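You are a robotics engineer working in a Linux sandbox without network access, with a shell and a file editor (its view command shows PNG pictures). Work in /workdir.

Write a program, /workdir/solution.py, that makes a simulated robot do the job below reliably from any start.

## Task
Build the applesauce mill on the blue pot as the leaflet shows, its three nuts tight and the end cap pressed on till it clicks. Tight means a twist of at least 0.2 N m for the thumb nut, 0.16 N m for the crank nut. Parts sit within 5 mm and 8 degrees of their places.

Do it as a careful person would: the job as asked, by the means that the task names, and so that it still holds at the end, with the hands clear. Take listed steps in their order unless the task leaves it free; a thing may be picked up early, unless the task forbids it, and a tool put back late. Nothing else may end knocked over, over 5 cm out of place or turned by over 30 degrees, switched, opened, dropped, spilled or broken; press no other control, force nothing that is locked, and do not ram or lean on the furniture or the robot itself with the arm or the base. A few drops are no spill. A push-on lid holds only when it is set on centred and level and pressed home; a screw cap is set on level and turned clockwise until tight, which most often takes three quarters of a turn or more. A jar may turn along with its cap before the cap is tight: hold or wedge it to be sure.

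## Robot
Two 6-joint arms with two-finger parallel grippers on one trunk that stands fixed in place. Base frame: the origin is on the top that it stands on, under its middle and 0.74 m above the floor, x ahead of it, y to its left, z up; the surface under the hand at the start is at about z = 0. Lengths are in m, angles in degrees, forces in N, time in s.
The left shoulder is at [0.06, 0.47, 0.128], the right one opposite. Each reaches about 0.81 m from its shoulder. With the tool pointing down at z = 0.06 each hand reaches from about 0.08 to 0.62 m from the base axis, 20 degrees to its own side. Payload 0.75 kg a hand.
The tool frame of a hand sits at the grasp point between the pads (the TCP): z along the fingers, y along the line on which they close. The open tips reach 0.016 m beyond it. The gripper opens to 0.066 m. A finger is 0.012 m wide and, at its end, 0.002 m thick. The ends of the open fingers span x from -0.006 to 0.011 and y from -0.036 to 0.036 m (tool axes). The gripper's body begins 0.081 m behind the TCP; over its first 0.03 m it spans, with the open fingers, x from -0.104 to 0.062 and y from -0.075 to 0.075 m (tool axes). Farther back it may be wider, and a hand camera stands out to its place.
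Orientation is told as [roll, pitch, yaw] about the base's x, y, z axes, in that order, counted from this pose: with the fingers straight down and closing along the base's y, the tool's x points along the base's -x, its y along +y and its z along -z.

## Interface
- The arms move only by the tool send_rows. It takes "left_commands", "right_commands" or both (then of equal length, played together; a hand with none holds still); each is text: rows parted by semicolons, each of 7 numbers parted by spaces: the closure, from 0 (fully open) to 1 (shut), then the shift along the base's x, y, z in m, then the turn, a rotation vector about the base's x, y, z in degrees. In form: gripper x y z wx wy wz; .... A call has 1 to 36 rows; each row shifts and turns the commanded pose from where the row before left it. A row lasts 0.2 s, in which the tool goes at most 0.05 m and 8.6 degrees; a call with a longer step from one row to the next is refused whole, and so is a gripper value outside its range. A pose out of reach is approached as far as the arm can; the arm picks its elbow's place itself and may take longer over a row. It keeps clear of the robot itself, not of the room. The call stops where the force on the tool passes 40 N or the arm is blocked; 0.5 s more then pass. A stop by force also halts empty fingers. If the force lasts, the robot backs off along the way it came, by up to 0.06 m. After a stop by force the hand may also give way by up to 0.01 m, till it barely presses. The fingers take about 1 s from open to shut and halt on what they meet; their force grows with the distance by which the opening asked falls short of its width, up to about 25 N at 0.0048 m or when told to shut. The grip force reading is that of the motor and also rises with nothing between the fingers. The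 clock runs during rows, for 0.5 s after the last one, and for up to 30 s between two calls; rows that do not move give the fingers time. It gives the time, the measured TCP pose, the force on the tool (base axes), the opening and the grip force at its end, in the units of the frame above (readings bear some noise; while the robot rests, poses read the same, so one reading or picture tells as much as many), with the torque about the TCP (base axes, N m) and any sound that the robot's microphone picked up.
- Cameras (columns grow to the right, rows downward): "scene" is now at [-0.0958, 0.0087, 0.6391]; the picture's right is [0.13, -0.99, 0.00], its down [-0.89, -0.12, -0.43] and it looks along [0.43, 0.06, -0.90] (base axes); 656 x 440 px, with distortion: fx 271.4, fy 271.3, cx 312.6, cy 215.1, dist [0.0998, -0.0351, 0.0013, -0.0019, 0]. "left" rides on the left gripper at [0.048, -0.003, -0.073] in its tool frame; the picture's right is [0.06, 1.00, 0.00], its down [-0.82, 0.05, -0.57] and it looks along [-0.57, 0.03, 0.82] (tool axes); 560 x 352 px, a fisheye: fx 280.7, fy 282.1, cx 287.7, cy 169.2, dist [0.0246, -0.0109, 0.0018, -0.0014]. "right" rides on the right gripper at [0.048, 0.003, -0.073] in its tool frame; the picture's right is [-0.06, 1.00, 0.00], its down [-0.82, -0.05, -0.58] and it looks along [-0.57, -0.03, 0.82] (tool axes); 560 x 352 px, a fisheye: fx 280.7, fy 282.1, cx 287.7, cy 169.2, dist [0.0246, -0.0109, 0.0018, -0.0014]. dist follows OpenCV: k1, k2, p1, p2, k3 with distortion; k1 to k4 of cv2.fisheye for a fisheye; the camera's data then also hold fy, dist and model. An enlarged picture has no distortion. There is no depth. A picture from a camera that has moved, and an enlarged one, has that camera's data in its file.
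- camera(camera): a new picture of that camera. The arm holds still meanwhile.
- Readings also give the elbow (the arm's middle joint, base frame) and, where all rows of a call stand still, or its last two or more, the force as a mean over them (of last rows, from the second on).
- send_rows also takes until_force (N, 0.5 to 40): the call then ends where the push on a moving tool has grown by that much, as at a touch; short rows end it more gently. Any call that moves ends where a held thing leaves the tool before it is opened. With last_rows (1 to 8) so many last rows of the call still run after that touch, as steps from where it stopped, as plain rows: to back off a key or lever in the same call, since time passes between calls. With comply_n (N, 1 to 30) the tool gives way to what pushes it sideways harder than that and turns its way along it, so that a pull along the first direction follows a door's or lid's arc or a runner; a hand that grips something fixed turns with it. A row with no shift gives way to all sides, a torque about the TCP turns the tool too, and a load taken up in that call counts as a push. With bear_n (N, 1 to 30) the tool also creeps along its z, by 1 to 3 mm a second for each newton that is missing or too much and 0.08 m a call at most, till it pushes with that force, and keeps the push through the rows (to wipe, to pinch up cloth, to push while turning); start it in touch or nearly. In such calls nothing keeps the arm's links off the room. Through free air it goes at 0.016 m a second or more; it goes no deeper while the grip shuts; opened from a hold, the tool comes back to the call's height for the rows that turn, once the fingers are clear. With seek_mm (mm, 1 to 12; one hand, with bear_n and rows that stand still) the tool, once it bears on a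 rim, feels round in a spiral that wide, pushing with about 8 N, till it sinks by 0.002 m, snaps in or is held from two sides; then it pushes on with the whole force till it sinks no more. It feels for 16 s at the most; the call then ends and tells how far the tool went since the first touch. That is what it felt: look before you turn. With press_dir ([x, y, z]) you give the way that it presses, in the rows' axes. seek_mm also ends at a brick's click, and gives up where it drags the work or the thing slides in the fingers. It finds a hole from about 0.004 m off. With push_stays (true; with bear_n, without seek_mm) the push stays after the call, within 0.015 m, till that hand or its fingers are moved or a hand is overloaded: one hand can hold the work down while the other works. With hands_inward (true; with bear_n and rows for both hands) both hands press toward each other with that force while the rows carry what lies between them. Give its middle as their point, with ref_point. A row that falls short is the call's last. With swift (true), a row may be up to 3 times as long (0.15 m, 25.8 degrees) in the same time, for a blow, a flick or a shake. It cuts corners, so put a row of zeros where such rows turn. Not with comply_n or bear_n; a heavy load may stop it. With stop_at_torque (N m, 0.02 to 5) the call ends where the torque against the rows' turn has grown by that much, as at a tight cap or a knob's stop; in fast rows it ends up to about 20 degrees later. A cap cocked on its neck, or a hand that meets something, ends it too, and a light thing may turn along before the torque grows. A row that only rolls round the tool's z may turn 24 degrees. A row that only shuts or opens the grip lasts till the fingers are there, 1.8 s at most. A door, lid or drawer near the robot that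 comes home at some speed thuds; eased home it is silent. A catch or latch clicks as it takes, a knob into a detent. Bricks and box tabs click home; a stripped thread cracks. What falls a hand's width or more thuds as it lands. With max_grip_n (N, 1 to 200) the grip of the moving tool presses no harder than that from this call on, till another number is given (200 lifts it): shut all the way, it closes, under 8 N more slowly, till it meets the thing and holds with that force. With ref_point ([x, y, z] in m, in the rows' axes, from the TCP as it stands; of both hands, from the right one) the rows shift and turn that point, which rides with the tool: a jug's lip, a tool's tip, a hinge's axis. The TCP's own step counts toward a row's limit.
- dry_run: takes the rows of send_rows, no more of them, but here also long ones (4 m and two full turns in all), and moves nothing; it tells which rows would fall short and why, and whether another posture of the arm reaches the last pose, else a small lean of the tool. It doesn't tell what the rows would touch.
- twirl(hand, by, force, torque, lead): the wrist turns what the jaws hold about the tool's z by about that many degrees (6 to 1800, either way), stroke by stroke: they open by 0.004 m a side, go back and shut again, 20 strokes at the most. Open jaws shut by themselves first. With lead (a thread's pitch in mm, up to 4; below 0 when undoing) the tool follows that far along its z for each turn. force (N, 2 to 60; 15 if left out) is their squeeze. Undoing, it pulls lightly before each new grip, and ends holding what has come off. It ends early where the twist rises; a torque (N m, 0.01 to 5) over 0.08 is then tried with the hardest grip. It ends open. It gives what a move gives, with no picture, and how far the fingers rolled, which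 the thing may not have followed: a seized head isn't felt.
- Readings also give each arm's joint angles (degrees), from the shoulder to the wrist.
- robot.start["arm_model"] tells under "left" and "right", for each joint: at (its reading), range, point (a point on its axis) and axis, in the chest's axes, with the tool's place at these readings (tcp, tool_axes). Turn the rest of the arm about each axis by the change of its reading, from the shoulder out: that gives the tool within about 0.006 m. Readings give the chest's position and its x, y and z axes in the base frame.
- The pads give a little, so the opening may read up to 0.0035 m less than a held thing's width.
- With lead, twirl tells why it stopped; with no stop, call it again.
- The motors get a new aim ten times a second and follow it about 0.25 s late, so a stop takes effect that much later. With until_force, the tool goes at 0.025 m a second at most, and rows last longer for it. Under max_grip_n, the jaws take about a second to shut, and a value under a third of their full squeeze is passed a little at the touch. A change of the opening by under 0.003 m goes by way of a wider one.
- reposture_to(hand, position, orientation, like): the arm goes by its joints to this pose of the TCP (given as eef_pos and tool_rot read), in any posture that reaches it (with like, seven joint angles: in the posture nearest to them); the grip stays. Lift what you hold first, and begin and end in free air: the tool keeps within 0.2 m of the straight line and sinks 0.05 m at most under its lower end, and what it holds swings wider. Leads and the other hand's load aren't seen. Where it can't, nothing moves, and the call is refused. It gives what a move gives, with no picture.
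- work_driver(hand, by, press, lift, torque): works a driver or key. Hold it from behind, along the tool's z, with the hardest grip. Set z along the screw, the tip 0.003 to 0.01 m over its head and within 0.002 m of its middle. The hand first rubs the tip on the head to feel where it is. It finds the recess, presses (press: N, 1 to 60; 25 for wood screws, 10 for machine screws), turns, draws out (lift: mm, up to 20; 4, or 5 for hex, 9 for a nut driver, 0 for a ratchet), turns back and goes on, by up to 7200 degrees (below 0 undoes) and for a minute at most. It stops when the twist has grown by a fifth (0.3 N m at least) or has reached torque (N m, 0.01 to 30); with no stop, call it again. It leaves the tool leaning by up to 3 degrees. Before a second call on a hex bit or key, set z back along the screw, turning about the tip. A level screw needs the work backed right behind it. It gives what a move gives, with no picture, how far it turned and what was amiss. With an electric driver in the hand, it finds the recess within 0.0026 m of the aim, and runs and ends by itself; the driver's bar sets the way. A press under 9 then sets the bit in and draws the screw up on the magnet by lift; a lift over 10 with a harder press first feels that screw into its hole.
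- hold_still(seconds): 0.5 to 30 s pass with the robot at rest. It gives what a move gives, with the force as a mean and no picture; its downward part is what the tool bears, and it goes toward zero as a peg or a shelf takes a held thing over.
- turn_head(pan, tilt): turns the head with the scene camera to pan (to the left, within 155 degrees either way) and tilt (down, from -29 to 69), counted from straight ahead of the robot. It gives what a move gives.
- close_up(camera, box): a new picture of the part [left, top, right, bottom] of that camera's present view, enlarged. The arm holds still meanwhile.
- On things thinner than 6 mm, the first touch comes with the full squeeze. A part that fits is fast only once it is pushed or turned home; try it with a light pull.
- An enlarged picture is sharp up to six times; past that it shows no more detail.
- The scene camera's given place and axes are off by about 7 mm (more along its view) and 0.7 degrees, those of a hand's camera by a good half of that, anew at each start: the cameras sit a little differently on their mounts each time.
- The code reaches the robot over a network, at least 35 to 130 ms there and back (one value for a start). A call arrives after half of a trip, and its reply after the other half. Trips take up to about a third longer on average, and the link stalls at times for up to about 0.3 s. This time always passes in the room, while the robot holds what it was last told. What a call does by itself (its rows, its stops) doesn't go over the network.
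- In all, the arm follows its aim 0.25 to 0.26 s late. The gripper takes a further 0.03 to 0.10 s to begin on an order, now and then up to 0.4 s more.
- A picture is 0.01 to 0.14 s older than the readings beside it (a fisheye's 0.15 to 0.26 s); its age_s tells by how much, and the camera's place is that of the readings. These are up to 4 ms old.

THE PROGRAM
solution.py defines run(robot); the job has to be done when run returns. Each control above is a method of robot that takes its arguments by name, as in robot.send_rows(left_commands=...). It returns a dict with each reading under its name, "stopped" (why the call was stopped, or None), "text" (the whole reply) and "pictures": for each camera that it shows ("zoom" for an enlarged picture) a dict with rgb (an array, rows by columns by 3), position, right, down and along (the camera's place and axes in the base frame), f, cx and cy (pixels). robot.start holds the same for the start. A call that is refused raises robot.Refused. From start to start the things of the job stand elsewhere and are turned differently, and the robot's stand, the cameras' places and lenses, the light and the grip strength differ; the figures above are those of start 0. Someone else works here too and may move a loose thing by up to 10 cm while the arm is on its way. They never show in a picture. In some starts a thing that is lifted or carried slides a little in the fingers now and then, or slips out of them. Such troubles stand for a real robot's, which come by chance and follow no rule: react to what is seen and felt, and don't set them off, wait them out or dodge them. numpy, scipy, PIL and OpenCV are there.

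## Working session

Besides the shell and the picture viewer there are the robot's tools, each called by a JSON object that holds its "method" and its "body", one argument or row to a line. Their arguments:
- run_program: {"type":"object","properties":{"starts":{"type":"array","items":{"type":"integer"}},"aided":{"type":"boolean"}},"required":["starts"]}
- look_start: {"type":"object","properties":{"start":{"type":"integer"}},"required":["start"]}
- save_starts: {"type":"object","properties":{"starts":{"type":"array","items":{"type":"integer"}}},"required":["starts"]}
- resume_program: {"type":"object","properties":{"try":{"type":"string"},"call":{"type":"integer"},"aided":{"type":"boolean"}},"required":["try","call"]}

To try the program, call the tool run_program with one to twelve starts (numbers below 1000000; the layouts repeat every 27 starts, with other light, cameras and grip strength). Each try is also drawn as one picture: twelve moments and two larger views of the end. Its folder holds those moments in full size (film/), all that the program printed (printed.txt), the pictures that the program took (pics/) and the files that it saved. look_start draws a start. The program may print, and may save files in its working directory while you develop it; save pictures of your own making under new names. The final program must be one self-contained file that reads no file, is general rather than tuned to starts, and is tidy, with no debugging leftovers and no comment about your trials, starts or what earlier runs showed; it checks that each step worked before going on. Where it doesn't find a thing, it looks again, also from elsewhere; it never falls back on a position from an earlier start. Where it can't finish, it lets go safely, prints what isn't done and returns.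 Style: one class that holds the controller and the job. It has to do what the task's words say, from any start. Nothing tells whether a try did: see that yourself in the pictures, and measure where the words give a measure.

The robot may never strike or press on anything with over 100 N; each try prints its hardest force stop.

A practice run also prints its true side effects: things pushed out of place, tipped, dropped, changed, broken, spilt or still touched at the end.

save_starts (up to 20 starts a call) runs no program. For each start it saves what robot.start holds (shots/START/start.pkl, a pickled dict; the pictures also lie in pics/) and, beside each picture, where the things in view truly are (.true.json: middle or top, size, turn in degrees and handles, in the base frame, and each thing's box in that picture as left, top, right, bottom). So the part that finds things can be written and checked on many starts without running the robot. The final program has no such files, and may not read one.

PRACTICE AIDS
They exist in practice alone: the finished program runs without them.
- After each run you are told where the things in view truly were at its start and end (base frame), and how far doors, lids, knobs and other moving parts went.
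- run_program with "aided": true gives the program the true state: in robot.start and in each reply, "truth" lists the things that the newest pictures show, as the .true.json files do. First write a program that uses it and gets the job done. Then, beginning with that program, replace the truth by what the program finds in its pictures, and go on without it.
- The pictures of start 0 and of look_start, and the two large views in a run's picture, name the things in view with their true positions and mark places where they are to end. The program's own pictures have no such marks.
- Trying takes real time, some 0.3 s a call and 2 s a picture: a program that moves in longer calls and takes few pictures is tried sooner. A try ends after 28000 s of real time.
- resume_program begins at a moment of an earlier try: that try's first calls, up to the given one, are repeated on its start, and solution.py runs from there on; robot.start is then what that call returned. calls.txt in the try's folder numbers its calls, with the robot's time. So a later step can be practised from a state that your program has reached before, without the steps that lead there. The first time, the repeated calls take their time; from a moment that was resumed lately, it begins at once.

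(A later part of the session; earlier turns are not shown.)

```bash
cd /workdir && cat src/60_job.py | sed -n 1,330p
```

```text
    # ---- Handling ----

    def travel(self, hand, goal):
        self.droop[hand] *= 0.5
        self.follow(hand, self.route(hand, goal), rest=4)

    def park(self, hand):
        side = np.sign(self.shoulder[hand][1])
        goal = self.tool_at(self.shoulder[hand] + (0.2, 0.12 * side, 0.13), 31 * side)
        if norm(step_between(self.where(hand), goal)[:3]) > 0.05:
            self.travel(hand, goal)
            self.reset_aim(hand)

    def park_both(self):
        for hand in self.HANDS:
            self.park(hand)

    def other(self, hand):
        return self.HANDS[hand == 'left']

    def use(self, hand):
        self.park(self.other(hand))

    def open_to(self, hand, opening):
        self.closure[hand] = max(0.0, 1 - opening / self.WIDEST)

    def learn_mount(self, hand):
        """The fingers show how the camera sits on the hand."""
        camera, corners = hand + ' camera', list(itertools.product((-0.03, 0.03), (-0.05, 0.05), (0, 0.02)))
        picture = self.take(camera, moved(self.where(hand), corners))
        for offset in itertools.product((0, -0.008, 0.008), repeat=3):
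            self.add_frame(camera, hand, self.given_mount[hand] @ shift(*offset), spread(5, 0.4))
            found = self.fit(picture, hand, self.where(hand, camera), self.doubt(hand, camera))
            if found and found['quality'] > 0.8 - 0.04 * self.setbacks:
                return self.learn(hand, camera, found['information'], found['pull'])
        raise Mishap(f'the {hand} camera does not show the fingers plainly')

    def settle(self, hand, goal, tolerance, tries=3):
        for _ in range(tries):
            if norm(step_between(self.where(hand), goal)[:3] * (1, 1, 0.7)) < tolerance:
                break
            self.follow(hand, self.line(self.where(hand), goal, 0.01), rest=1)

    def near(self, name, distance):
        """The thing and the things round it, the large ones first."""
        names = [n for n in self.things() if n in ('pot', 'holder', *self.PARTS) and norm((self.where(n) - self.where(name))[:2, 3]) < distance]
        return sorted(names, key=lambda n: -len(self.skins[n]))

    def drawn_up(self, hand, tool, height):
        """The tool drawn up by a height, within the plane between its fingers."""
        way = (0, 0, 1) - tool[2, 1] * tool[:3, 1]
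        return self.raised(hand, shift(*way[:2] * height / way[2]) @ tool, tool[2, 3] + height)

    def headroom(self, name, grasp):
        """How far the open fingers have to rise from a grasp to be clear of the part."""
        points = self.skins[name] - moved(grasp, self.PAD)
        return points[norm(points[:, :2], axis=1) < 0.02, 2].max(initial=0) + 0.012

    def withdraw(self, hand):
        """Draws the hand up till its fingers and its load are clear of all that is under them."""
        tool = self.where(hand)
        points = moved(tool, np.vstack([self.load(hand), self.skin(self.shape(hand)[:6], 0.006)]))
        rise = (np.maximum(self.relief()[2][self.cells(points)], 0) - points[:, 2]).max() + 0.015
        if rise > 0:
            self.follow(hand, self.line(tool, self.drawn_up(hand, tool, rise), 0.007))

    def pick(self, hand, name, grasp):
        clear = self.headroom(name, grasp)

        def over(height):
            return self.drawn_up(hand, self.where(name) @ grasp, height)

        def check(*view):
            if not self.look(hand + ' camera', name, *view)[name]:
                self.lose(name)
                raise Mishap(f'the {name} is not where it was')

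        self.use(hand)
        self.open_to(hand, self.WIDEST)
        self.travel(hand, self.raised(hand, over(clear + 0.01) @ shift(z=-0.05)))
        self.loosen(self.chain(name)[-1], 0.03 * self.leeway(self.chain(name)[-1]))
        check(0.04, self.near(name, 0.12))
        self.open_to(hand, self.gap(name))
        self.follow(hand, self.line(self.where(hand), over(clear + 0.003), 0.015), rest=3)
        check()
        self.settle(hand, over(clear - 0.003), 0.003, 2)
        self.settle(hand, over(0.002), 0.001, 1)
        self.settle(hand, over(0), 0.001)
        self.closure[hand] = 1.0
        self.send(hand, [])
        self.origin[name] = self.where(name)
        self.attach(name, hand)
        self.loosen(name, spread((0.7, 1.5, 0.7), (2, 2, 2 if self.PARTS[name].period else 0)), grasp @ shift(*self.PAD))
        tool = self.where(hand)
        self.follow(hand, self.line(tool, self.raised(hand, tool, tool[2, 3] + 0.028), 0.007), rest=3)
        if self.empty(hand) or not self.look(hand + ' camera', name)[name]:
            raise Mishap(f'the {name} is not in the fingers')
        self.leave_base(hand)
        if self.origin[name][2, 3] > 0.03:
            self.withdraw(hand)

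    def leave_base(self, hand):
        """Draws a wide load away from the arm's own base, which it would brush as it rises."""
        tool = self.where(hand)
        outward = (moved(tool, self.load(hand)) - self.shoulder[hand])[:, :2]
        lack = 0.135 - norm(outward, axis=1).min()
        if lack > 0.01:
            self.follow(hand, self.line(tool, shift(*lack * unit(outward.mean(0)), lack / 3) @ tool, 0.01))

    def empty(self, hand):
        return self.opening[hand] < 0.0008

    def release(self, hand, name, parent):
        rise = self.headroom(name, self.where(hand, name)) + 0.02
        self.relax(hand)
        self.open_to(hand, self.gap(name))
        self.attach(name, parent)
        self.send(hand, [], rest=1)
        self.follow(hand, self.line(self.where(hand), self.drawn_up(hand, self.where(hand), rise), 0.01), rest=3)

    def mill(self):
        return [name for name in ('pot', *self.PARTS) if name in self.local and 'pot' in self.chain(name)]

    def unsettle(self):
        """Work on the mill shifts its parts within their play."""
        self.loosen('pot', spread((1, 1, 0), (0, 0, 0.2)))
        for name in self.mill()[1:]:
            part, T = self.PARTS[name], self.local[name]
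            play = {'collar': 1, 'bowl': 0.8, 'sieve': 0.7, 'spring': 1.2, 'grip': 0.5}.get(name, 0.3)
            turn = {'bowl': 2, 'spindle': 5, 'paddle': 2.5, 'bar': 0.3, 'crank': 2.5}.get(name, 0.1)
            tilt = {'spindle': 1.2, 'paddle': 1.5, 'washer': 2, 'bush': 1, 'crank': 2, 'grip': 1, 'cap': 2}.get(name, 0.2)
            kept = np.array([name in ('collar', 'bowl', 'sieve')] * 2 + [name in (*self.TORQUES, 'cap')])
            rest = pose((0, 0, bearing(T[:, 0])), np.where(kept, T[:3, 3], np.multiply(part.seat, MM)))
            if name == 'spindle' and 'bush' not in self.mill():
                rest[:3, :3] = T[:3, :3]
            elif name == 'crank':
                # The crank hangs down toward its pin till its nut draws it straight.
                rest = rest @ pose((0, np.interp(self.thread['crank nut'], (0, 2), (2.7, 9.5)), 0))
            self.add_frame(name, part.base, rest, spread((play, play, 1 if kept[2] else 0.4), (tilt, tilt, turn)))

    def carrying(self, hand, name, height):
        """The tool's pose that puts the held part at a height in mm over its seat."""
        return self.where('seat') @ shift(z=height * MM) @ self.where(hand, name)

    def offset(self, name):
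        """Where the part is, counted from its seat: three lengths in mm and three angles."""
        return step_between(np.eye(4), self.where(name, 'seat')) / (MM, MM, MM, 1, 1, 1)

    def landmarks(self):
        """The parts of the mill whose edges are plain enough to steer by, the plainest first."""
        names = set(self.mill()) - ({'collar', 'sieve', 'spring'} if 'paddle' in self.mill() else set())
        return sorted(names, key=lambda n: (n != 'bar', n == 'pot', -len(self.skins[n])))

    def watch(self, hand, name, margin):
        if self.parent[name] == hand:
            self.loosen(name, self.leeway(name) * 0.003)
        return self.look(hand + ' camera', name, margin, self.landmarks())

    def view_share(self, hand, tool, points):
        """The share of these points that the hand's camera would see from a pose, past the fingers and their load."""
        camera, points = hand + ' camera', moved(self.where(hand) @ inv(tool), points)
        pixels = self.project(self.lens[camera], moved(inv(self.where(camera)), points))
        others = [name for name in (*self.HANDS, *self.things()) if hand not in self.chain(name)]
        return (self.inside(self.lens[camera], pixels) & self.in_sight(points, camera, others)).mean()

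    def vantage(self, hand, name, height, thrift):
        """The pose near the one over the seat in which the part hides least of what it is to go on."""
        part, relief, load = self.PARTS[name], self.relief()[[2, 2, 2, 3, 4]], self.load(hand)
        points = self.skins[part.base]
        points = points[(points[:, 2] > points[:, 2].max() - 0.012) & (norm((points - np.multiply(part.seat, MM))[:, :2], axis=1) < 0.1)]
        points = moved(self.where(part.base), self.random.choice(points, 150)) + self.random.normal(0, 0.002, (150, 3))
        over, views = self.carrying(hand, name, height), []
        for distance, a in [(0, 0), *itertools.product((0.012, 0.022, 0.04, 0.06), range(0, 360, 45))]:
            tool = self.raised(hand, shift(*spin(a + bearing(over[:, 1]))[:2, 0] * distance) @ over)
            views.append((self.view_share(hand, tool, points) - thrift * distance
                          - 0.004 * self.strain(hand, tool, self.opening[hand], 0, relief, load), tool))
        return max(views, key=lambda view: view[0])[1]

    def sight(self, hand, name):
        """Holds the part near its place and looks at both."""
        entry = self.PARTS[name].entry
        self.travel(hand, self.vantage(hand, name, entry + 30, 4))
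        self.unsettle()
        views = [self.watch(hand, name, 0.08)]
        self.follow(hand, self.line(self.where(hand), self.vantage(hand, name, entry + 16, 12), 0.01))
        views += [self.look('scene camera', name, 0.04, self.landmarks()), self.watch(hand, name, 0.045)]
        for thing in (name, self.landmarks()[0], *({self.PARTS[name].base} - {'spindle', 'bowl'})):
            if self.empty(hand) or not any(view[thing] for view in views):
                raise Mishap(f'the {thing} is not where it should be')
        if self.joint_room(self.posture(hand, self.as_read(hand, self.carrying(hand, name, entry + 8))))[3:].min() < -2:
            raise Mishap(f'the {name} sits askew in the fingers')

    def line_up(self, hand, name, height):
        """Brings the part exactly over its seat, just above a height."""
        for above in (10, 7, 5, 3.5, 2.5, 2, 2):
            self.follow(hand, self.line(self.where(hand), self.carrying(hand, name, height + above), 0.008), rest=1)
            offset = self.offset(name)
            if above < 6 and norm(offset[:2]) + abs(offset[5]) * (name == 'bar') < 0.6:
                break

    def sink(self, hand, name, end):
        """Lowers the part toward a height over its seat, till it is there or sinks no more."""
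        for stride in itertools.chain((5, 7), itertools.repeat(9)):
            height = self.offset(name)[2]
            goal = max(height - stride, end - 3)
            self.follow(hand, self.line(self.where(hand), self.carrying(hand, name, goal), 0.0046), False, rest=1)
            now = self.offset(name)[2]
            if now < end + 0.7 or (now > height - 1.5 and stride > 5) or self.clicked:
                return

    def stir(self, hand, name):
        """Rubs the part round on the rim that it has caught on, till it sinks into the hole. Tells whether it did."""
        height = self.offset(name)[2]
        tool = self.carrying(hand, name, height - 3.5)
        for radius in (0.8, 1.3, 1.9, 2.6):
            self.follow(hand, [shift(*spin(a)[:2, 0] * radius * MM) @ tool for a in range(0, 360, 30)], False, rest=0)
            if self.offset(name)[2] < height - 1.5:
                return True
        return False

    def insert(self, hand, name, height, end):
        """Lowers the held part from a height over its seat. Where it catches, it is lifted and tried a little aside."""
        for attempt in range(16):
            if attempt % 3 == 0 and height > self.PARTS[name].entry - 3:
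                self.sight(hand, name)
            seat, size = self.local['seat'], np.sqrt(attempt // 2 * (1 + self.setbacks))
            turn = size * (-1) ** attempt * {'bar': 0.3, 'paddle': 3.5, 'crank': 3.5}.get(name, 0)
            self.local['seat'] = seat @ spin(137 * attempt) @ shift(0.6 * size * MM) @ spin(turn - 137 * attempt)
            self.line_up(hand, name, height)
            self.sink(hand, name, end)
            self.local['seat'] = seat
            if name == 'bush' and end + 3.5 < self.offset(name)[2] < 12 and self.stir(hand, name):
                self.sink(hand, name, end)
            self.unsettle()
            if not (self.watch(hand, name, 0.04)[name] or self.clicked or self.watch(hand, name, 0.03)[name]):
                raise Mishap(f'the {name} has shifted in the fingers')
            height = self.offset(name)[2]
            if height < end + 3.5 or self.clicked:
                return
            self.follow(hand, self.line(self.where(hand), shift(z=0.008) @ self.where(hand), 0.004), False, rest=1)
        raise Mishap(f'the {name} does not go onto its seat')

    def seats(self, name):
        """The poses on its base that a part may take."""
        part = self.PARTS[name]
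        seat = shift(*np.multiply(part.seat, MM))
        if name == 'bowl':
            seat = seat @ spin(self.outward('pot') + 90 - self.heading('collar'))
        elif name == 'crank':
            seat = seat @ spin(90 * round((self.heading('paddle') - self.heading('spindle')) / 90))
        step = 15 if not part.period or name == 'spindle' else 90 if name == 'paddle' else 180
        return [seat @ spin(a) for a in range(0, 360, step)]

    def heading(self, name):
        return bearing(self.where(name)[:, 0])

    def outward(self, name):
        """The bearing of a thing from the left shoulder."""
        return bearing(self.where(name)[:3, 3] - self.shoulder['left'])

    def relay_spot(self, name):
        """A free place on the table that both hands reach, and the part's turn there."""
        heights, best = self.relief(but=[name])[0], []
        free, tall, known = (cv2.distanceTransform(mask.astype(np.uint8), cv2.DIST_L2, 5) * self.CELL
                             for mask in (heights < 0, heights < 0.06, self.unknown == 0))
        for x, y, a in itertools.product(np.arange(0.08, 0.45, 0.015), np.arange(-0.2, 0.2, 0.015),
                                         range(0, self.PARTS[name].period or 1, 30)):
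            place = pose((0, 0, a), (x, y, 0))
            cells = self.cells(moved(place, self.skins[name][::9]))
            reach = {hand: norm((place[:3, 3] - self.shoulder[hand])[:2]) for hand in self.HANDS}
            if free[cells].min() > 0.012:
                best.append((min(free[cells].min(), known[cells].min() + 0.01, 0.04) + 0.3 * min(tall[self.cells(place[None, :3, 3])][0], 0.1)
                             - max(0, reach['left'] - 0.55) - 0.3 * max(0, reach['right'] - 0.55), len(best), place))
        return [place for _, _, place in sorted(best, reverse=True)]

    def set_down(self, hand, name, place):
        self.travel(hand, shift(z=0.025) @ place @ self.where(hand, name))
        self.look(hand + ' camera', name)
        for z in (0.006, -0.003):
            goal = shift(z=z) @ place @ self.where(hand, name)
            self.follow(hand, self.line(self.where(hand), goal, 0.005), z > 0, rest=1)
        self.release(hand, name, None)
        T = self.where(name)
        self.add_frame(name, None, pose((0, 0, bearing(T[:, 0])), (*T[:2, 3], 0)), spread((2, 2, 0.2), (0.3, 0.3, 2)))

    def put_back(self, hand, name):
        """Sets a part down where the hand can, however it holds it, and leaves it to be found afresh."""
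        places, relief, period = [self.origin[name]], self.relief(), self.PARTS[name].period
        if name != 'spindle':
            places = [place for place in places if place[2, 3] < 0.01 and self.vacant(name, place)]
            places = [place @ spin(a) for place in places + self.relay_spot(name)[:60:4] for a in range(0, 360, period or 30)]
        self.origin[name] = min(places, key=lambda place: self.strain(
            hand, place @ self.where(hand, name), self.gap(name), 0.03, relief))
        self.set_down(hand, name, self.origin[name])
        self.park(hand)
        self.forget(name)

    def relay(self, name, ends=None):
        """Puts a part down in the table's middle, where the left hand can take it on to one of the ends."""
        part, moves = self.PARTS[name], [(np.inf, None, None, None)]
        tilts = np.add(self.TILTS, 5 * (self.setbacks % 3))
        for place in self.relay_spot(name)[:40:4] if name != 'spindle' else ():
            places = [place @ spin(a) for a in range(0, 360, part.period or 15)]
            onward = self.best_move('left', name, [place], ends or places, (part.entry + 12) * MM, self.tilts(name)[:2])[0]
            moves += [(move[0] + onward, *move[1:]) for move in
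                      (self.best_move(hand, name, [self.where(name)], places, 0.03, tilts) for hand in self.HANDS)]
        cost, hand, grasp, place = min(moves, key=lambda move: move[0])
        if cost < np.inf:
            self.pick(hand, name, grasp)
            self.set_down(hand, name, place)
        return cost < np.inf

    def make_room(self):
        """Sets those parts aside that the finished mill would keep the hands from."""
        for name in [name for name in self.near('pot', 0.25) if name in list(self.PARTS)[2:]]:
            self.add_frame('finished mill', 'pot', np.eye(4), spread(0, 0))
            relief = self.relief(but=[name, 'bowl'])
            self.forget('finished mill')
            picks = [self.options(hand, name, [self.where(name)], 0.03, self.TILTS, relief) for hand in self.HANDS]
            if min(cost for cost, _, _ in itertools.chain(*picks)) > 18:
                self.relay(name)

    def tilts(self, name):
        """The tilts with which a part may be fitted: a nut is held upright, ready to be turned."""
        return self.TILTS[:1 if name in self.TORQUES else None]

    def fetch(self, name):
        """Gets the part into the hand that is to fit it, if need be by way of the table's middle. Gives that hand."""
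        part = self.PARTS[name]
```

```bash
cd /workdir && cat src/60_job.py | sed -n 331,600p
```

```text
        hands, rise = self.HANDS if name in ('collar', 'bowl', 'spindle') else ['left'], (part.entry + 12) * MM
        if self.parent[name] in self.HANDS:
            hand, relief = self.parent[name], self.relief()
            self.add_frame('seat', part.base, min(self.seats(name), key=lambda seat: self.strain(
                hand, self.where(part.base) @ seat @ self.where(hand, name), self.gap(name), rise, relief)), spread(0, 0))
            return hand
        for relayed in (False, True):
            ends = [self.where(part.base) @ seat for seat in self.seats(name)]
            moves = [self.best_move(hand, name, [self.where(name)], ends, rise, self.tilts(name)) for hand in hands]
            cost, hand, grasp, end = min(moves, key=lambda move: move[0])
            easy = cost < np.inf and (len(hands) == 2 or (lean(grasp) > 160 and cost < 60))
            if easy or relayed or not self.relay(name, ends):
                break
        if cost == np.inf:
            raise Mishap(f'no hand can bring the {name} to the mill')
        self.add_frame('seat', part.base, inv(self.where(part.base)) @ end, spread(0, 0))
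        self.pick(hand, name, grasp)
        return hand

    def add_part(self, name):
        for thing in ('pot', name):
            if thing not in self.local:
                self.locate(thing)
        if name in self.mill():
            return self.inspect(name, again=True)
        hand, height = self.fetch(name), self.PARTS[name].entry
        self.clicked = False
        if name in ('washer', 'bush'):
            # Once they are on the spindle, these parts draw it to the middle, where the bar's hole is.
            self.insert(hand, name, height, 13)
            self.attach('seat', 'bar' if name == 'bush' else 'bowl')
            seat, height = self.local['seat'], 10
            self.add_frame('seat', self.parent['seat'], pose((0, 0, bearing(seat[:, 0])), (0, 0, seat[2, 3])), spread(0, 0))
        self.insert(hand, name, height, self.THREAD if name in self.TORQUES else 0)
        self.release(hand, name, self.PARTS[name].base)
        self.unsettle()
        self.loosen(name, spread(1, 1.5))
        self.inspect(name, self.watch(hand, name, 0.04)[name])

    def inspect(self, name, seen=False, again=False):
        """Makes sure that a part which has been let go sits in its place."""
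        proud = name in (*self.TORQUES, 'cap')
        if not (seen and proud):
            self.park_both()
            seen = self.look('scene camera', name, 0.05, self.landmarks())[name] is not False or seen
        if not seen:
            if again:
                self.lose(name)
            raise Mishap(f'the {name} is not on the mill')
        x, y, z = self.local[name][:3, 3] / MM - self.PARTS[name].seat
        if np.hypot(x, y) > 7 or z > (13 if proud else 6.5):
            self.attach(name, None)
            raise Mishap(f'the {name} does not sit right')
        self.unsettle()

    # ---- Turning things about their axes, with the left hand upright ----

    def grip_on_axis(self, name, pads, roll):
        """Grips a part of the mill at a height in mm, with the last joint at an angle and the arm relaxed."""
        def over(height):
            point = moved(self.where(name), (0, 0, (pads + height) * MM))
            return self.tool_at(point, self.outward(name) - roll) @ shift(self.PAD[0])

        self.open_to('left', self.gap(name) + 0.002)
        if norm(step_between(self.where('left'), over(0))[:2]) > 0.01:
            self.travel('left', self.raised('left', over(40)))
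        else:
            self.roll('left', self.posture('left', self.as_read('left', over(0)))[5] - self.aim['left'][5], 23)
        if step_between(over(0), self.where('left'))[2] > 0.012:
            self.watch('left', name, 0.04)
            self.settle('left', over(18), 0.002)
            self.settle('left', over(6), 0.002)
        self.unsettle()
        if not self.watch('left', name, 0.03)[name]:
            raise Mishap(f'the {name} is not between the fingers')
        self.settle('left', over(0), 0.001)
        self.closure['left'] = 1.0
        self.relax('left')
        if self.empty('left'):
            raise Mishap(f'the fingers miss the {name}')

    def let_go(self, name, rise=0.0):
        self.relax('left')
        self.open_to('left', self.gap(name) + 0.002)
        self.send('left', [], rest=1)
        if rise:
            self.follow('left', self.line(self.where('left'), self.drawn_up('left', self.where('left'), rise), 0.01))

    def revolve(self, name, heading):
        """Turns the bar with the bowl, or the crank by its nut, to a heading."""
        handle, base = 'crank nut' if name == 'crank' else name, self.PARTS[name].base
        for _ in range(4):
            angle = wrapped(heading - self.heading(name))
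            if abs(angle) < 4:
                return
            self.use('left')
            roll = np.clip(angle / 2 + wrapped(self.outward(name) - self.heading(name) - angle / 2, 180), -160, 160)
            self.grip_on_axis(handle, self.PARTS[handle].pads[0] + 1, roll)
            angle = roll - np.clip(roll - wrapped(heading - self.heading(name)), -160, 160)
            self.roll('left', -angle, 5)
            self.local[base] = self.local[base] @ spin(angle)
            self.let_go(handle, 0.04)
            self.unsettle()
            self.watch('left', name, 0.04)
        raise Mishap(f'the {name} does not turn')

    def align(self, name):
        """Turns the bar, or the crank, into line with the pot's handles, as the leaflet draws them."""
        near, line = (self.heading('bar'), 'pot') if name == 'bar' else (self.outward('bar') + 180, 'bar')
        self.revolve(name, near + wrapped(self.heading(line) - near, 180))

    def pin_hold(self):
        """How the right hand stops the crank from turning: nearly level, under the left hand, with the pin in its fork."""
        return self.tool_at((0.054, 0, 0.03), 180, 80)

    def hold_crank(self):
        relief, axis = self.relief(but=['crank']), shift(*self.where('crank')[:3, 3])

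        def strain(heading):
            tools = [axis @ spin(heading) @ self.pin_hold() @ shift(z=-back) for back in (0, 0.06)]
            return sum(min(self.strain('right', tool, 0.03, 0.04, relief), 500) for tool in tools)

        self.revolve('crank', min(range(0, 360, 5), key=strain))
        self.use('right')
        self.open_to('right', 0.05)
        self.travel('right', shift(z=0.015) @ self.where('crank') @ self.pin_hold() @ shift(z=-0.05))
        for back in (0.025, 0):
            self.watch('right', 'crank', 0.05)
            self.settle('right', self.where('crank') @ self.pin_hold() @ shift(z=-back), 0.002)
        self.open_to('right', 0.011)
        self.send('right', [], rest=1)

    def free_crank(self):
        self.use('right')
        self.open_to('right', 0.04)
        self.send('right', [], rest=1)
        self.follow('right', self.line(self.where('right'), self.where('right') @ shift(z=-0.06), 0.01))

    def screw_down(self, name):
        """Runs a nut down in long strokes, then turns it step by step till it is tight, with a third to spare."""
        part, goal, idle = self.PARTS[name], 1.35 * self.TORQUES[name], [0.05]
        for _ in range(14):
            self.grip_on_axis(name, 9 - 0.4 * self.thread[name], -150)
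            height = min(self.thread[name], self.local[name][2, 3] / MM - part.seat[2] + 1.2)
            turned, torque = np.clip(360 * (height - 0.6), 0, 300), 0
            self.thread[name] = max(height - 300 / 360, 0)
            if turned:
                idle.append(self.roll('left', turned, 18))
            while turned < 300 and self.opening['left'] > (part.width - 2.5) * MM:
                step = np.clip(60 * (goal - torque), 2.5, 15)
                turned, torque = turned + step, self.roll('left', step, 8) - np.median(idle)
                if torque > goal:
                    torque = np.mean([self.roll('left', 0, 1) for _ in range(3)]) - np.median(idle)
                if torque > goal:
                    self.thread[name] = 0
                    return self.let_go(name, 0.04)
            self.let_go(name)
        raise Mishap(f'the {name} does not get tight')

    def tighten(self, name):
        if name == 'crank nut':
            self.hold_crank()
        self.screw_down(name)
        self.unsettle()
        self.watch('left', name, 0.05)
        if name == 'crank nut':
            self.free_crank()

    def press_cap(self):
        """Presses the cap on, no harder than it takes to hear it click."""
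        if not self.clicked:
            self.grip_on_axis('cap', 7, wrapped(self.outward('cap') - self.heading('crank'), 180))
            start, down = self.where('left'), -self.where('crank')[:3, 2]
            for depth in np.arange(0.003, 0.026, 0.002):
                if not self.clicked:
                    self.follow('left', [shift(*down * depth) @ start], False, rest=1)
            self.let_go('cap', 0.04)
            self.unsettle()
            self.watch('left', 'cap', 0.06)
        if not self.clicked:
            raise Mishap('the cap does not click')

    # ---- The job ----

    def recover(self, for_good=False):
        """After a mishap: gets the hands clear, looks at everything afresh, and puts back what is still held."""
        self.note(self.robot.hold_still(seconds=1))
        for hand in self.HANDS:
            if self.held(hand) and self.empty(hand):
                self.lose(self.held(hand)[0])
            self.droop[hand][:] = 0
            self.aim[hand] = self.aim[hand] - self.lead(hand)
            if not self.held(hand):
                self.open_to(hand, self.opening[hand] + 0.012)
                self.send(hand, [])
            self.reset_aim(hand)
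            self.withdraw(hand)
            self.park(hand)
        if 'scene camera' in self.local:
            self.review()
        if len(self.mill()) > 1:
            self.unsettle()
            top = self.mill()[:3][-1]
            shifts = [shift(x, y) for x, y in itertools.product(np.arange(-0.1, 0.11, 0.04), repeat=2)]
            self.refind(self.take('scene camera', self.around(top, 0.1)), top, 'pot', shifts, spread((15, 15, 0), (0, 0, 5)))
            self.look('scene camera', top, 0.04, self.landmarks())
        for hand in self.HANDS:
            for name in self.held(hand):
                if for_good or name not in ('collar', 'spindle') or self.setbacks > 2:
                    self.put_back(hand, name)

    def persist(self, step, *arguments):
        """Does a step, and after a mishap does it over. Tells whether it got done."""
        for self.setbacks in range(6):
            try:
                if self.setbacks:
                    self.recover()
                step(*arguments)
                return True
            except Exception as problem:
                self.report(problem)
        return False

    @staticmethod
    def report(problem):
        print(f'Setback: {problem}.')

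    def steps(self):
        """The job's steps, each as a description, a method and its arguments."""
        yield 'find the parts', self.survey
        for name in self.PARTS:
            yield f'fit the {name}', self.add_part, name
            if name == 'collar':
                yield 'make room round the pot', self.make_room
            if name in self.TORQUES:
                yield f'tighten the {name}', self.tighten, name
            if name == 'second thumb nut':
                yield "line the bar up with the pot's handles", self.align, 'bar'
            if name == 'crank nut':
                yield 'line the crank up with the bar', self.align, 'crank'
        yield 'press the cap on', self.press_cap
        yield 'leave the crank in line with the bar', self.align, 'crank'

    def build(self):
        steps, undone = list(self.steps()), []
        while steps:
            description, step, *arguments = steps.pop(0)
            if not self.persist(step, *arguments):
                undone.append(description)
                self.persist(self.recover, True)
                if step not in (self.align, self.make_room):
                    undone, steps = undone + [later[0] for later in steps], []
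        for hand in self.HANDS:
            self.persist(self.park, hand)
        print('Not done: ' + '; '.join(undone) + '.' if undone else 'The mill is built.')


def run(robot):
    MillBuilder(robot).build()
```

```bash
cd /workdir && cat src/30_motion.py src/40_plan.py
```

```text
    # ---- Motion ----

    @staticmethod
    def reading(reply, hand):
        turn = Rotation.from_euler('xyz', reply[hand + '_tool_rot'], degrees=True).as_rotvec(degrees=True)
        return pose(turn, reply[hand + '_eef_pos']) @ pose((0, 180, 0))

    def note(self, reply):
        for hand in self.HANDS:
            self.track(hand, self.reading(reply, hand))
            self.opening[hand], self.joints[hand] = reply[hand + '_opening'], reply[hand + '_joint angles']
        heard = str(reply.get('heard'))
        self.clicked = (self.clicked or 'snap' in heard or 'click' in heard) and 'pop' not in heard
        return reply

    def reset_aim(self, hand):
        """Gives the arm its aim outright, so that it is known exactly; rows only ever change it."""
        tool = self.links(hand, self.aim[hand])[3]
        turn = Rotation.from_matrix((tool @ self.DOWN)[:3, :3]).as_euler('xyz', degrees=True)
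        self.note(self.robot.reposture_to(hand=hand, position=tool[:3, 3].tolist(), orientation=turn.tolist(),
                                          like=self.joints[hand]))

    def slack(self, posture):
        """How far each joint's aim has to lead against gravity, and how much farther till friction lets it follow."""
        reach = np.sin(np.radians(np.cumsum(posture[[1, 2, 4]]))) @ (self.UPPER_ARM, self.FOREARM, self.WRIST / 3)
        return np.array([0, 0.28 - 3.4 * reach, -0.4, 0, 0, 0]), np.array([0.16, 0.25 + 1.6 * reach, 0.4, 0.12, 0.15, 0.1])

    def lead(self, hand):
        """How far each joint's aim is ahead of the joint; beyond the joint's play, this tells of a contact."""
        posture = self.posture(hand, self.read[hand])
        return self.aim[hand] - self.droop[hand] - self.slack(posture)[0] - posture

    def relax(self, hand):
        self.send(hand, [self.aim[hand] - self.lead(hand)], rest=1)

    @staticmethod
    def row(closure, step):
        return ' '.join(f'{v:.5f}' for v in (closure, *step))

    def send(self, hand, aims, rest=2):
        """Leads the arm's aim through these postures, in rows of a permitted length."""
        steps = []
        for a, b in zip([self.aim[hand], *aims], aims):
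            for count in itertools.count(1):
                tools = [self.links(hand, posture)[3] for posture in np.linspace(a, b, count + 1)]
                pieces = [step_between(*pair) for pair in zip(tools, tools[1:])]
                if all(norm(piece[:3]) < 0.045 and norm(piece[3:]) < 8.4 for piece in pieces):
                    break
            steps += pieces
            self.aim[hand] = b
        return self.play(hand, steps + [np.zeros(6)] * rest)

    def roll(self, hand, angle, pace):
        """Turns the last joint alone, clockwise as seen from the wrist. Gives the torque against that."""
        count, axis = int(abs(angle) / pace) + 1, self.links(hand, self.aim[hand])[3][:3, 2]
        self.aim[hand] = self.aim[hand] + (0, 0, 0, 0, 0, angle)
        reply = self.play(hand, [np.r_[0, 0, 0, axis * angle / count]] * count)
        return -self.read[hand][:3, 2] @ reply[hand + '_ft_torque']

    def play(self, hand, steps):
        rows = [self.row(self.closure[hand], step) for step in steps]
        for first in range(0, len(rows), 36):
            reply = self.note(self.robot.send_rows(**{hand + '_commands': ';'.join(rows[first:first + 36])}))
            if reply['stopped']:
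                raise Mishap(f"the {hand} arm was stopped: {reply['stopped']}")
        return reply

    def follow(self, hand, tools, free=True, rest=2):
        """Takes the hand through these true poses, leading each joint by its play. Free moves teach the droop."""
        last, lead, aims = self.posture(hand, self.read[hand]), self.lead(hand), []
        for tool in tools:
            posture = np.minimum(self.posture(hand, self.as_read(hand, tool)), self.JOINT_RANGE[:, 1] + (8, 4, 5, 20, 2, 6))
            sag, play = self.slack(posture)
            lead = np.clip(lead + 4 * (posture - last), -play, play)
            aims.append(posture + self.droop[hand] + sag + lead)
            last = posture
        reply = self.send(hand, aims, rest)
        lead, play = self.lead(hand), self.slack(last)[1]
        if abs(lead).max() > 9:
            raise Mishap(f'the {hand} arm falls short of its goal')
        if free:
            self.droop[hand] += lead - np.clip(lead, -play, play)
        return reply

    # ---- Planning ----

    @staticmethod
    def skin(shape, gap):
        """Points all over a shape's surface."""
        points = []
        for kind, corners, centre in shape:
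            if kind == 'lathe':
                for a, b in zip(corners, np.roll(corners, -1, 0)):
                    for r, z in np.linspace(a, b, int(norm(b - a) / gap) + 2):
                        angles = np.linspace(0, 2 * np.pi, int(2 * np.pi * r / gap) + 6)
                        points.append(centre + np.c_[r * np.cos(angles), r * np.sin(angles), z + 0 * angles])
            elif kind == 'hull':
                for triangle in corners[ConvexHull(corners).simplices]:
                    count = int(norm(np.ptp(triangle, axis=0)) / gap) + 1
                    i, j = np.tril_indices(count + 1)
                    points.append(np.c_[count - i, i - j, j] @ triangle / count)
        points = np.vstack(points)
        return points[np.unique(np.round(points / gap * 1.5), axis=0, return_index=True)[1]]

    def cells(self, points):
        return tuple(np.clip(np.round((points[:, :2] - self.MAP_CORNER) / self.CELL), 0, np.subtract(self.MAP, 1))
                     .astype(int).T)

    def held(self, hand):
        return [name for name in self.things() if hand in self.chain(name)]

    def load(self, hand):
        """Points on what a hand holds, in its frame."""
        return np.vstack([np.zeros((0, 3)), *[moved(self.where(n, hand), self.skins[n][::5]) for n in self.held(hand)]])

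    def relief(self, but=(), hands=()):
        """Height maps of what stands on the table: as it is, and swollen by ever wider margins."""
        heights, but = np.full(self.MAP, -1, np.float32), (*but, *self.held('left'), *self.held('right'))
        points = np.vstack([moved(self.where(name), self.skins[name]) for name in self.things() if name not in but]
                           + [moved(self.where(hand), self.skin(self.shape(hand), 0.005)) for hand in hands])
        np.maximum.at(heights, self.cells(points), points[:, 2].astype(np.float32))
        return np.array([cv2.dilate(heights, cv2.getStructuringElement(cv2.MORPH_ELLIPSE, (2 * n + 1,) * 2))
                         + 0.7 * n * self.CELL for n in (0, 1, 2, 4, 7)])

    def crowding(self, hand, posture, opening, relief, load=None):
        """A cost for how near the arm comes to anything; infinite where it would touch."""
        _, elbow, wrist, tool = self.links(hand, posture)
        finger = self.finger + (0, opening / 2, 0)
        forearm = np.linspace(elbow[:3, 3], wrist[:3, 3], 25) - (0, 0, 0.04)
        bulk = np.vstack([moved(tool, self.body), forearm])
        points = np.vstack([bulk, *[moved(tool, p) for p in (finger, finger * (1, -1, 1), load) if p is not None]])
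        cells = self.cells(points)
        near = (relief[:, cells[0], cells[1]] > points[:, 2]).sum(1)
        if near[0] or bulk[:, 2].min() < 0.008:
            return np.inf
        return near ** 0.3 @ (0, 6, 3, 1, 0.3) + 300 * max(0, (self.unknown[cells] - points[:, 2]).max())

    def strain(self, hand, tool, opening, rise, relief, load=None):
        """A cost for working at a pose and rising from it; infinite where that can't be done."""
        postures = np.array([self.posture(hand, shift(z=z) @ tool) for z in (0, rise)])
        room = self.joint_room(postures - np.degrees(self.errors[hand + ' arm'][:6])).min(0)
        if room.min() < 0:
            return np.inf
        return (np.exp(-room / 6).sum() * 6 + abs(postures[0, [3, 5]]) @ (0.03, 0.02)
                + self.crowding(hand, postures[0], opening, relief, load))

    def tool_at(self, point, azimuth, tilt=0.0, side=0.0):
        """The tool with its pads at a point; its camera looks toward the azimuth, and its fingers tilt that way."""
        return pose((0, 0, azimuth), point) @ pose((side, 0, 0)) @ pose((0, -tilt, 0)) @ self.DOWN @ shift(*-self.PAD)

    def grasps(self, name, tilts):
        """The ways to hold a part: each with a cost and the tool's pose in the part's frame."""
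        for tilt, (rank, z) in itertools.product(tilts, enumerate(self.PARTS[name].pads)):
            cost = (tilt / 15) ** 2 + 2 * rank
            z = MM * max(z, 5 + 0.03 * abs(tilt))
            if name == 'collar':
                for a, way in itertools.product(range(0, 360, 15), (90, -90)):
                    yield cost, spin(a) @ self.tool_at((0.068, 0, z), way, tilt)
            elif name == 'bowl':
                for a, half, way in itertools.product(range(30, 151, 15), (0, 180), (1, -1)):
                    yield cost, spin(a + half) @ self.tool_at((0.0665, 0, z), 90 * way, tilt, 21 * way)
            elif name in ('bar', 'crank'):
                for (order, x), a in itertools.product(enumerate((0, -15, 15) if name == 'bar' else (26, 34)), (0, 180)):
                    yield cost + 4 * bool(order), self.tool_at((x * MM, 0, z), a, tilt)
                for a in range(0, 360, 30) if name == 'crank' else ():
                    yield cost + 30, self.tool_at((0.06, 0, 0.028), a, tilt)
            else:
                for a in range(0, 360, 15):
                    grasp = self.tool_at((0, 0, z), a, tilt)
                    yield cost, grasp @ shift(self.PAD[0]) if 'nut' in name and not tilt else grasp

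    def gap(self, name):
        """The opening with which the fingers go over a part."""
        return (self.PARTS[name].width + (24 if name == 'bowl' else 14)) * MM

    def options(self, hand, name, places, rise, tilts, relief):
        """For each grasp, the cost of the best of these places for the part, and that place."""
        known, result = {}, []
        for cost, grasp in self.grasps(name, tilts):
            strains = []
            for place in places:
                key = ((place @ grasp).round(4) + 0).tobytes()
                if key not in known:
                    known[key] = self.strain(hand, place @ grasp, self.gap(name), rise, relief)
                strains.append(known[key])
            result.append((cost + min(strains) + self.random.uniform(0, 3 * self.setbacks), grasp, places[np.argmin(strains)]))
        return result

    def best_move(self, hand, name, starts, ends, rise, tilts):
        """The cheapest way for a hand to take a part from one place to another: cost, hand, grasp and the end."""
        relief = self.relief(but=[name])
        picks = self.options(hand, name, starts, 0.03, tilts, relief)
        puts = self.options(hand, name, ends, rise, tilts, relief) if min(p[0] for p in picks) < np.inf else picks
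        for (cost, grasp, start), (more, _, end) in sorted(zip(picks, puts), key=lambda pair: pair[0][0] + pair[1][0]):
            if cost + more == np.inf or self.clears_base(hand, start @ grasp):
                return cost + more, hand, grasp, end
        return np.inf, hand, None, None

    def clears_base(self, hand, tool):
        """Whether the robot lets the hand go to this pose, if that is close to the arm's own base."""
        outward = (tool[:3, 3] - self.shoulder[hand])[:2]
        if norm(outward) > 0.2:
            return True
        read = self.as_read(hand, tool)
        above = self.posture(hand, shift(*0.08 * unit(outward), 0.08) @ read)
        tools = [self.links(hand, posture)[3] for posture in np.linspace(self.aim[hand], above, 8)]
        tools += [shift(*-0.003 * unit(outward)) @ self.raised(hand, read, read[2, 3] + z) for z in (0.03, 0.015, 0)]
        rows = [self.row(1 - 0.045 / self.WIDEST, step_between(*pair)) for pair in zip(tools, tools[1:])]
        return 'fall short' not in self.robot.dry_run(**{hand + '_commands': ';'.join(rows)})['text']

    def raised(self, hand, tool, height=0.0, inward=0.0):
        """The tool at that height at least, and drawn toward the shoulder by that much.

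        It comes nearer still where the reach demands that, and draws away from the arm's own base as it rises.
        """
        rise, outward = max(0, height - tool[2, 3]), (tool[:3, 3] - self.shoulder[hand])[:2]
        result = shift(*unit(outward) * np.clip(0.142 - norm(outward), 0, rise), rise) @ tool
        wrist = result[:3, 3] - self.WRIST * tool[:3, 2] - self.shoulder[hand]
        excess = norm(wrist[:2]) - np.sqrt(max(0.596 ** 2 - wrist[2] ** 2, 0.01))
        return shift(*-unit(wrist[:2]) * max(excess, inward)) @ result

    def route(self, hand, goal):
        """A way up, across and down to a pose, no higher or longer than it takes to clear everything well."""
        relief, start, load = self.relief(hands=[self.other(hand)]), self.where(hand), self.load(hand)

        def crowding(tool):
            posture = self.posture(hand, tool)
            overreach = np.maximum(-self.joint_room(posture) - 1, 0).sum()
            return self.crowding(hand, posture, self.opening[hand], relief, load) + 5 * overreach

        level = [(z, z, 0, 0, 0.5) for z in np.arange(0.14, 0.35, 0.02)]
        arched = self.random.uniform((0.08, 0.08, 0.14, 0, 0.2), (0.3, 0.3, 0.38, 0.15, 0.8), (150, 5))
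        least, best = np.inf, None
        for tried, (first, last, top, inward, share) in enumerate([*level, *arched]):
            a, c = self.posture(hand, self.raised(hand, start, first)), self.posture(hand, self.raised(hand, goal, last))
            b = self.posture(hand, self.raised(hand, self.links(hand, a + share * (c - a))[3], top, inward))
            across = [self.links(hand, posture)[3] for posture in (a, *self.sweep(a, b), *self.sweep(b, c))]
            up, down = self.line(start, across[0], 0.03), self.line(across[-1], goal, 0.025)
            length, worst = 0.3 * len(up + across + down), 0
            for tool in self.random.permutation(across):
                worst = max(worst, crowding(tool))
                if length + worst >= least:
                    break
            if length + worst < least and all(crowding(tool) < np.inf for tool in up + down[:-1]):
                least, best, clear = length + worst, up + across[1:] + down, worst < 3
            if best is not None and clear and tried >= len(level) - 1:
                break
        if best is None:
            raise Mishap(f'the {hand} hand finds no free way')
        return best

    @staticmethod
    def sweep(a, b):
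        return list(np.linspace(a, b, int(abs((b - a) / (4.5, 5, 6, 8, 8, 8)).max()) + 2)[1:])

    @staticmethod
    def line(a, b, length):
        """Poses along the straight way from a to b, in steps of that length at most."""
        step = step_between(a, b)
        count = int(np.ceil(max(norm(step[:3]) / length, norm(step[3:]) / 6) - 0.01))
        return [stepped(a, step * (i + 1) / count) for i in range(count)]
```

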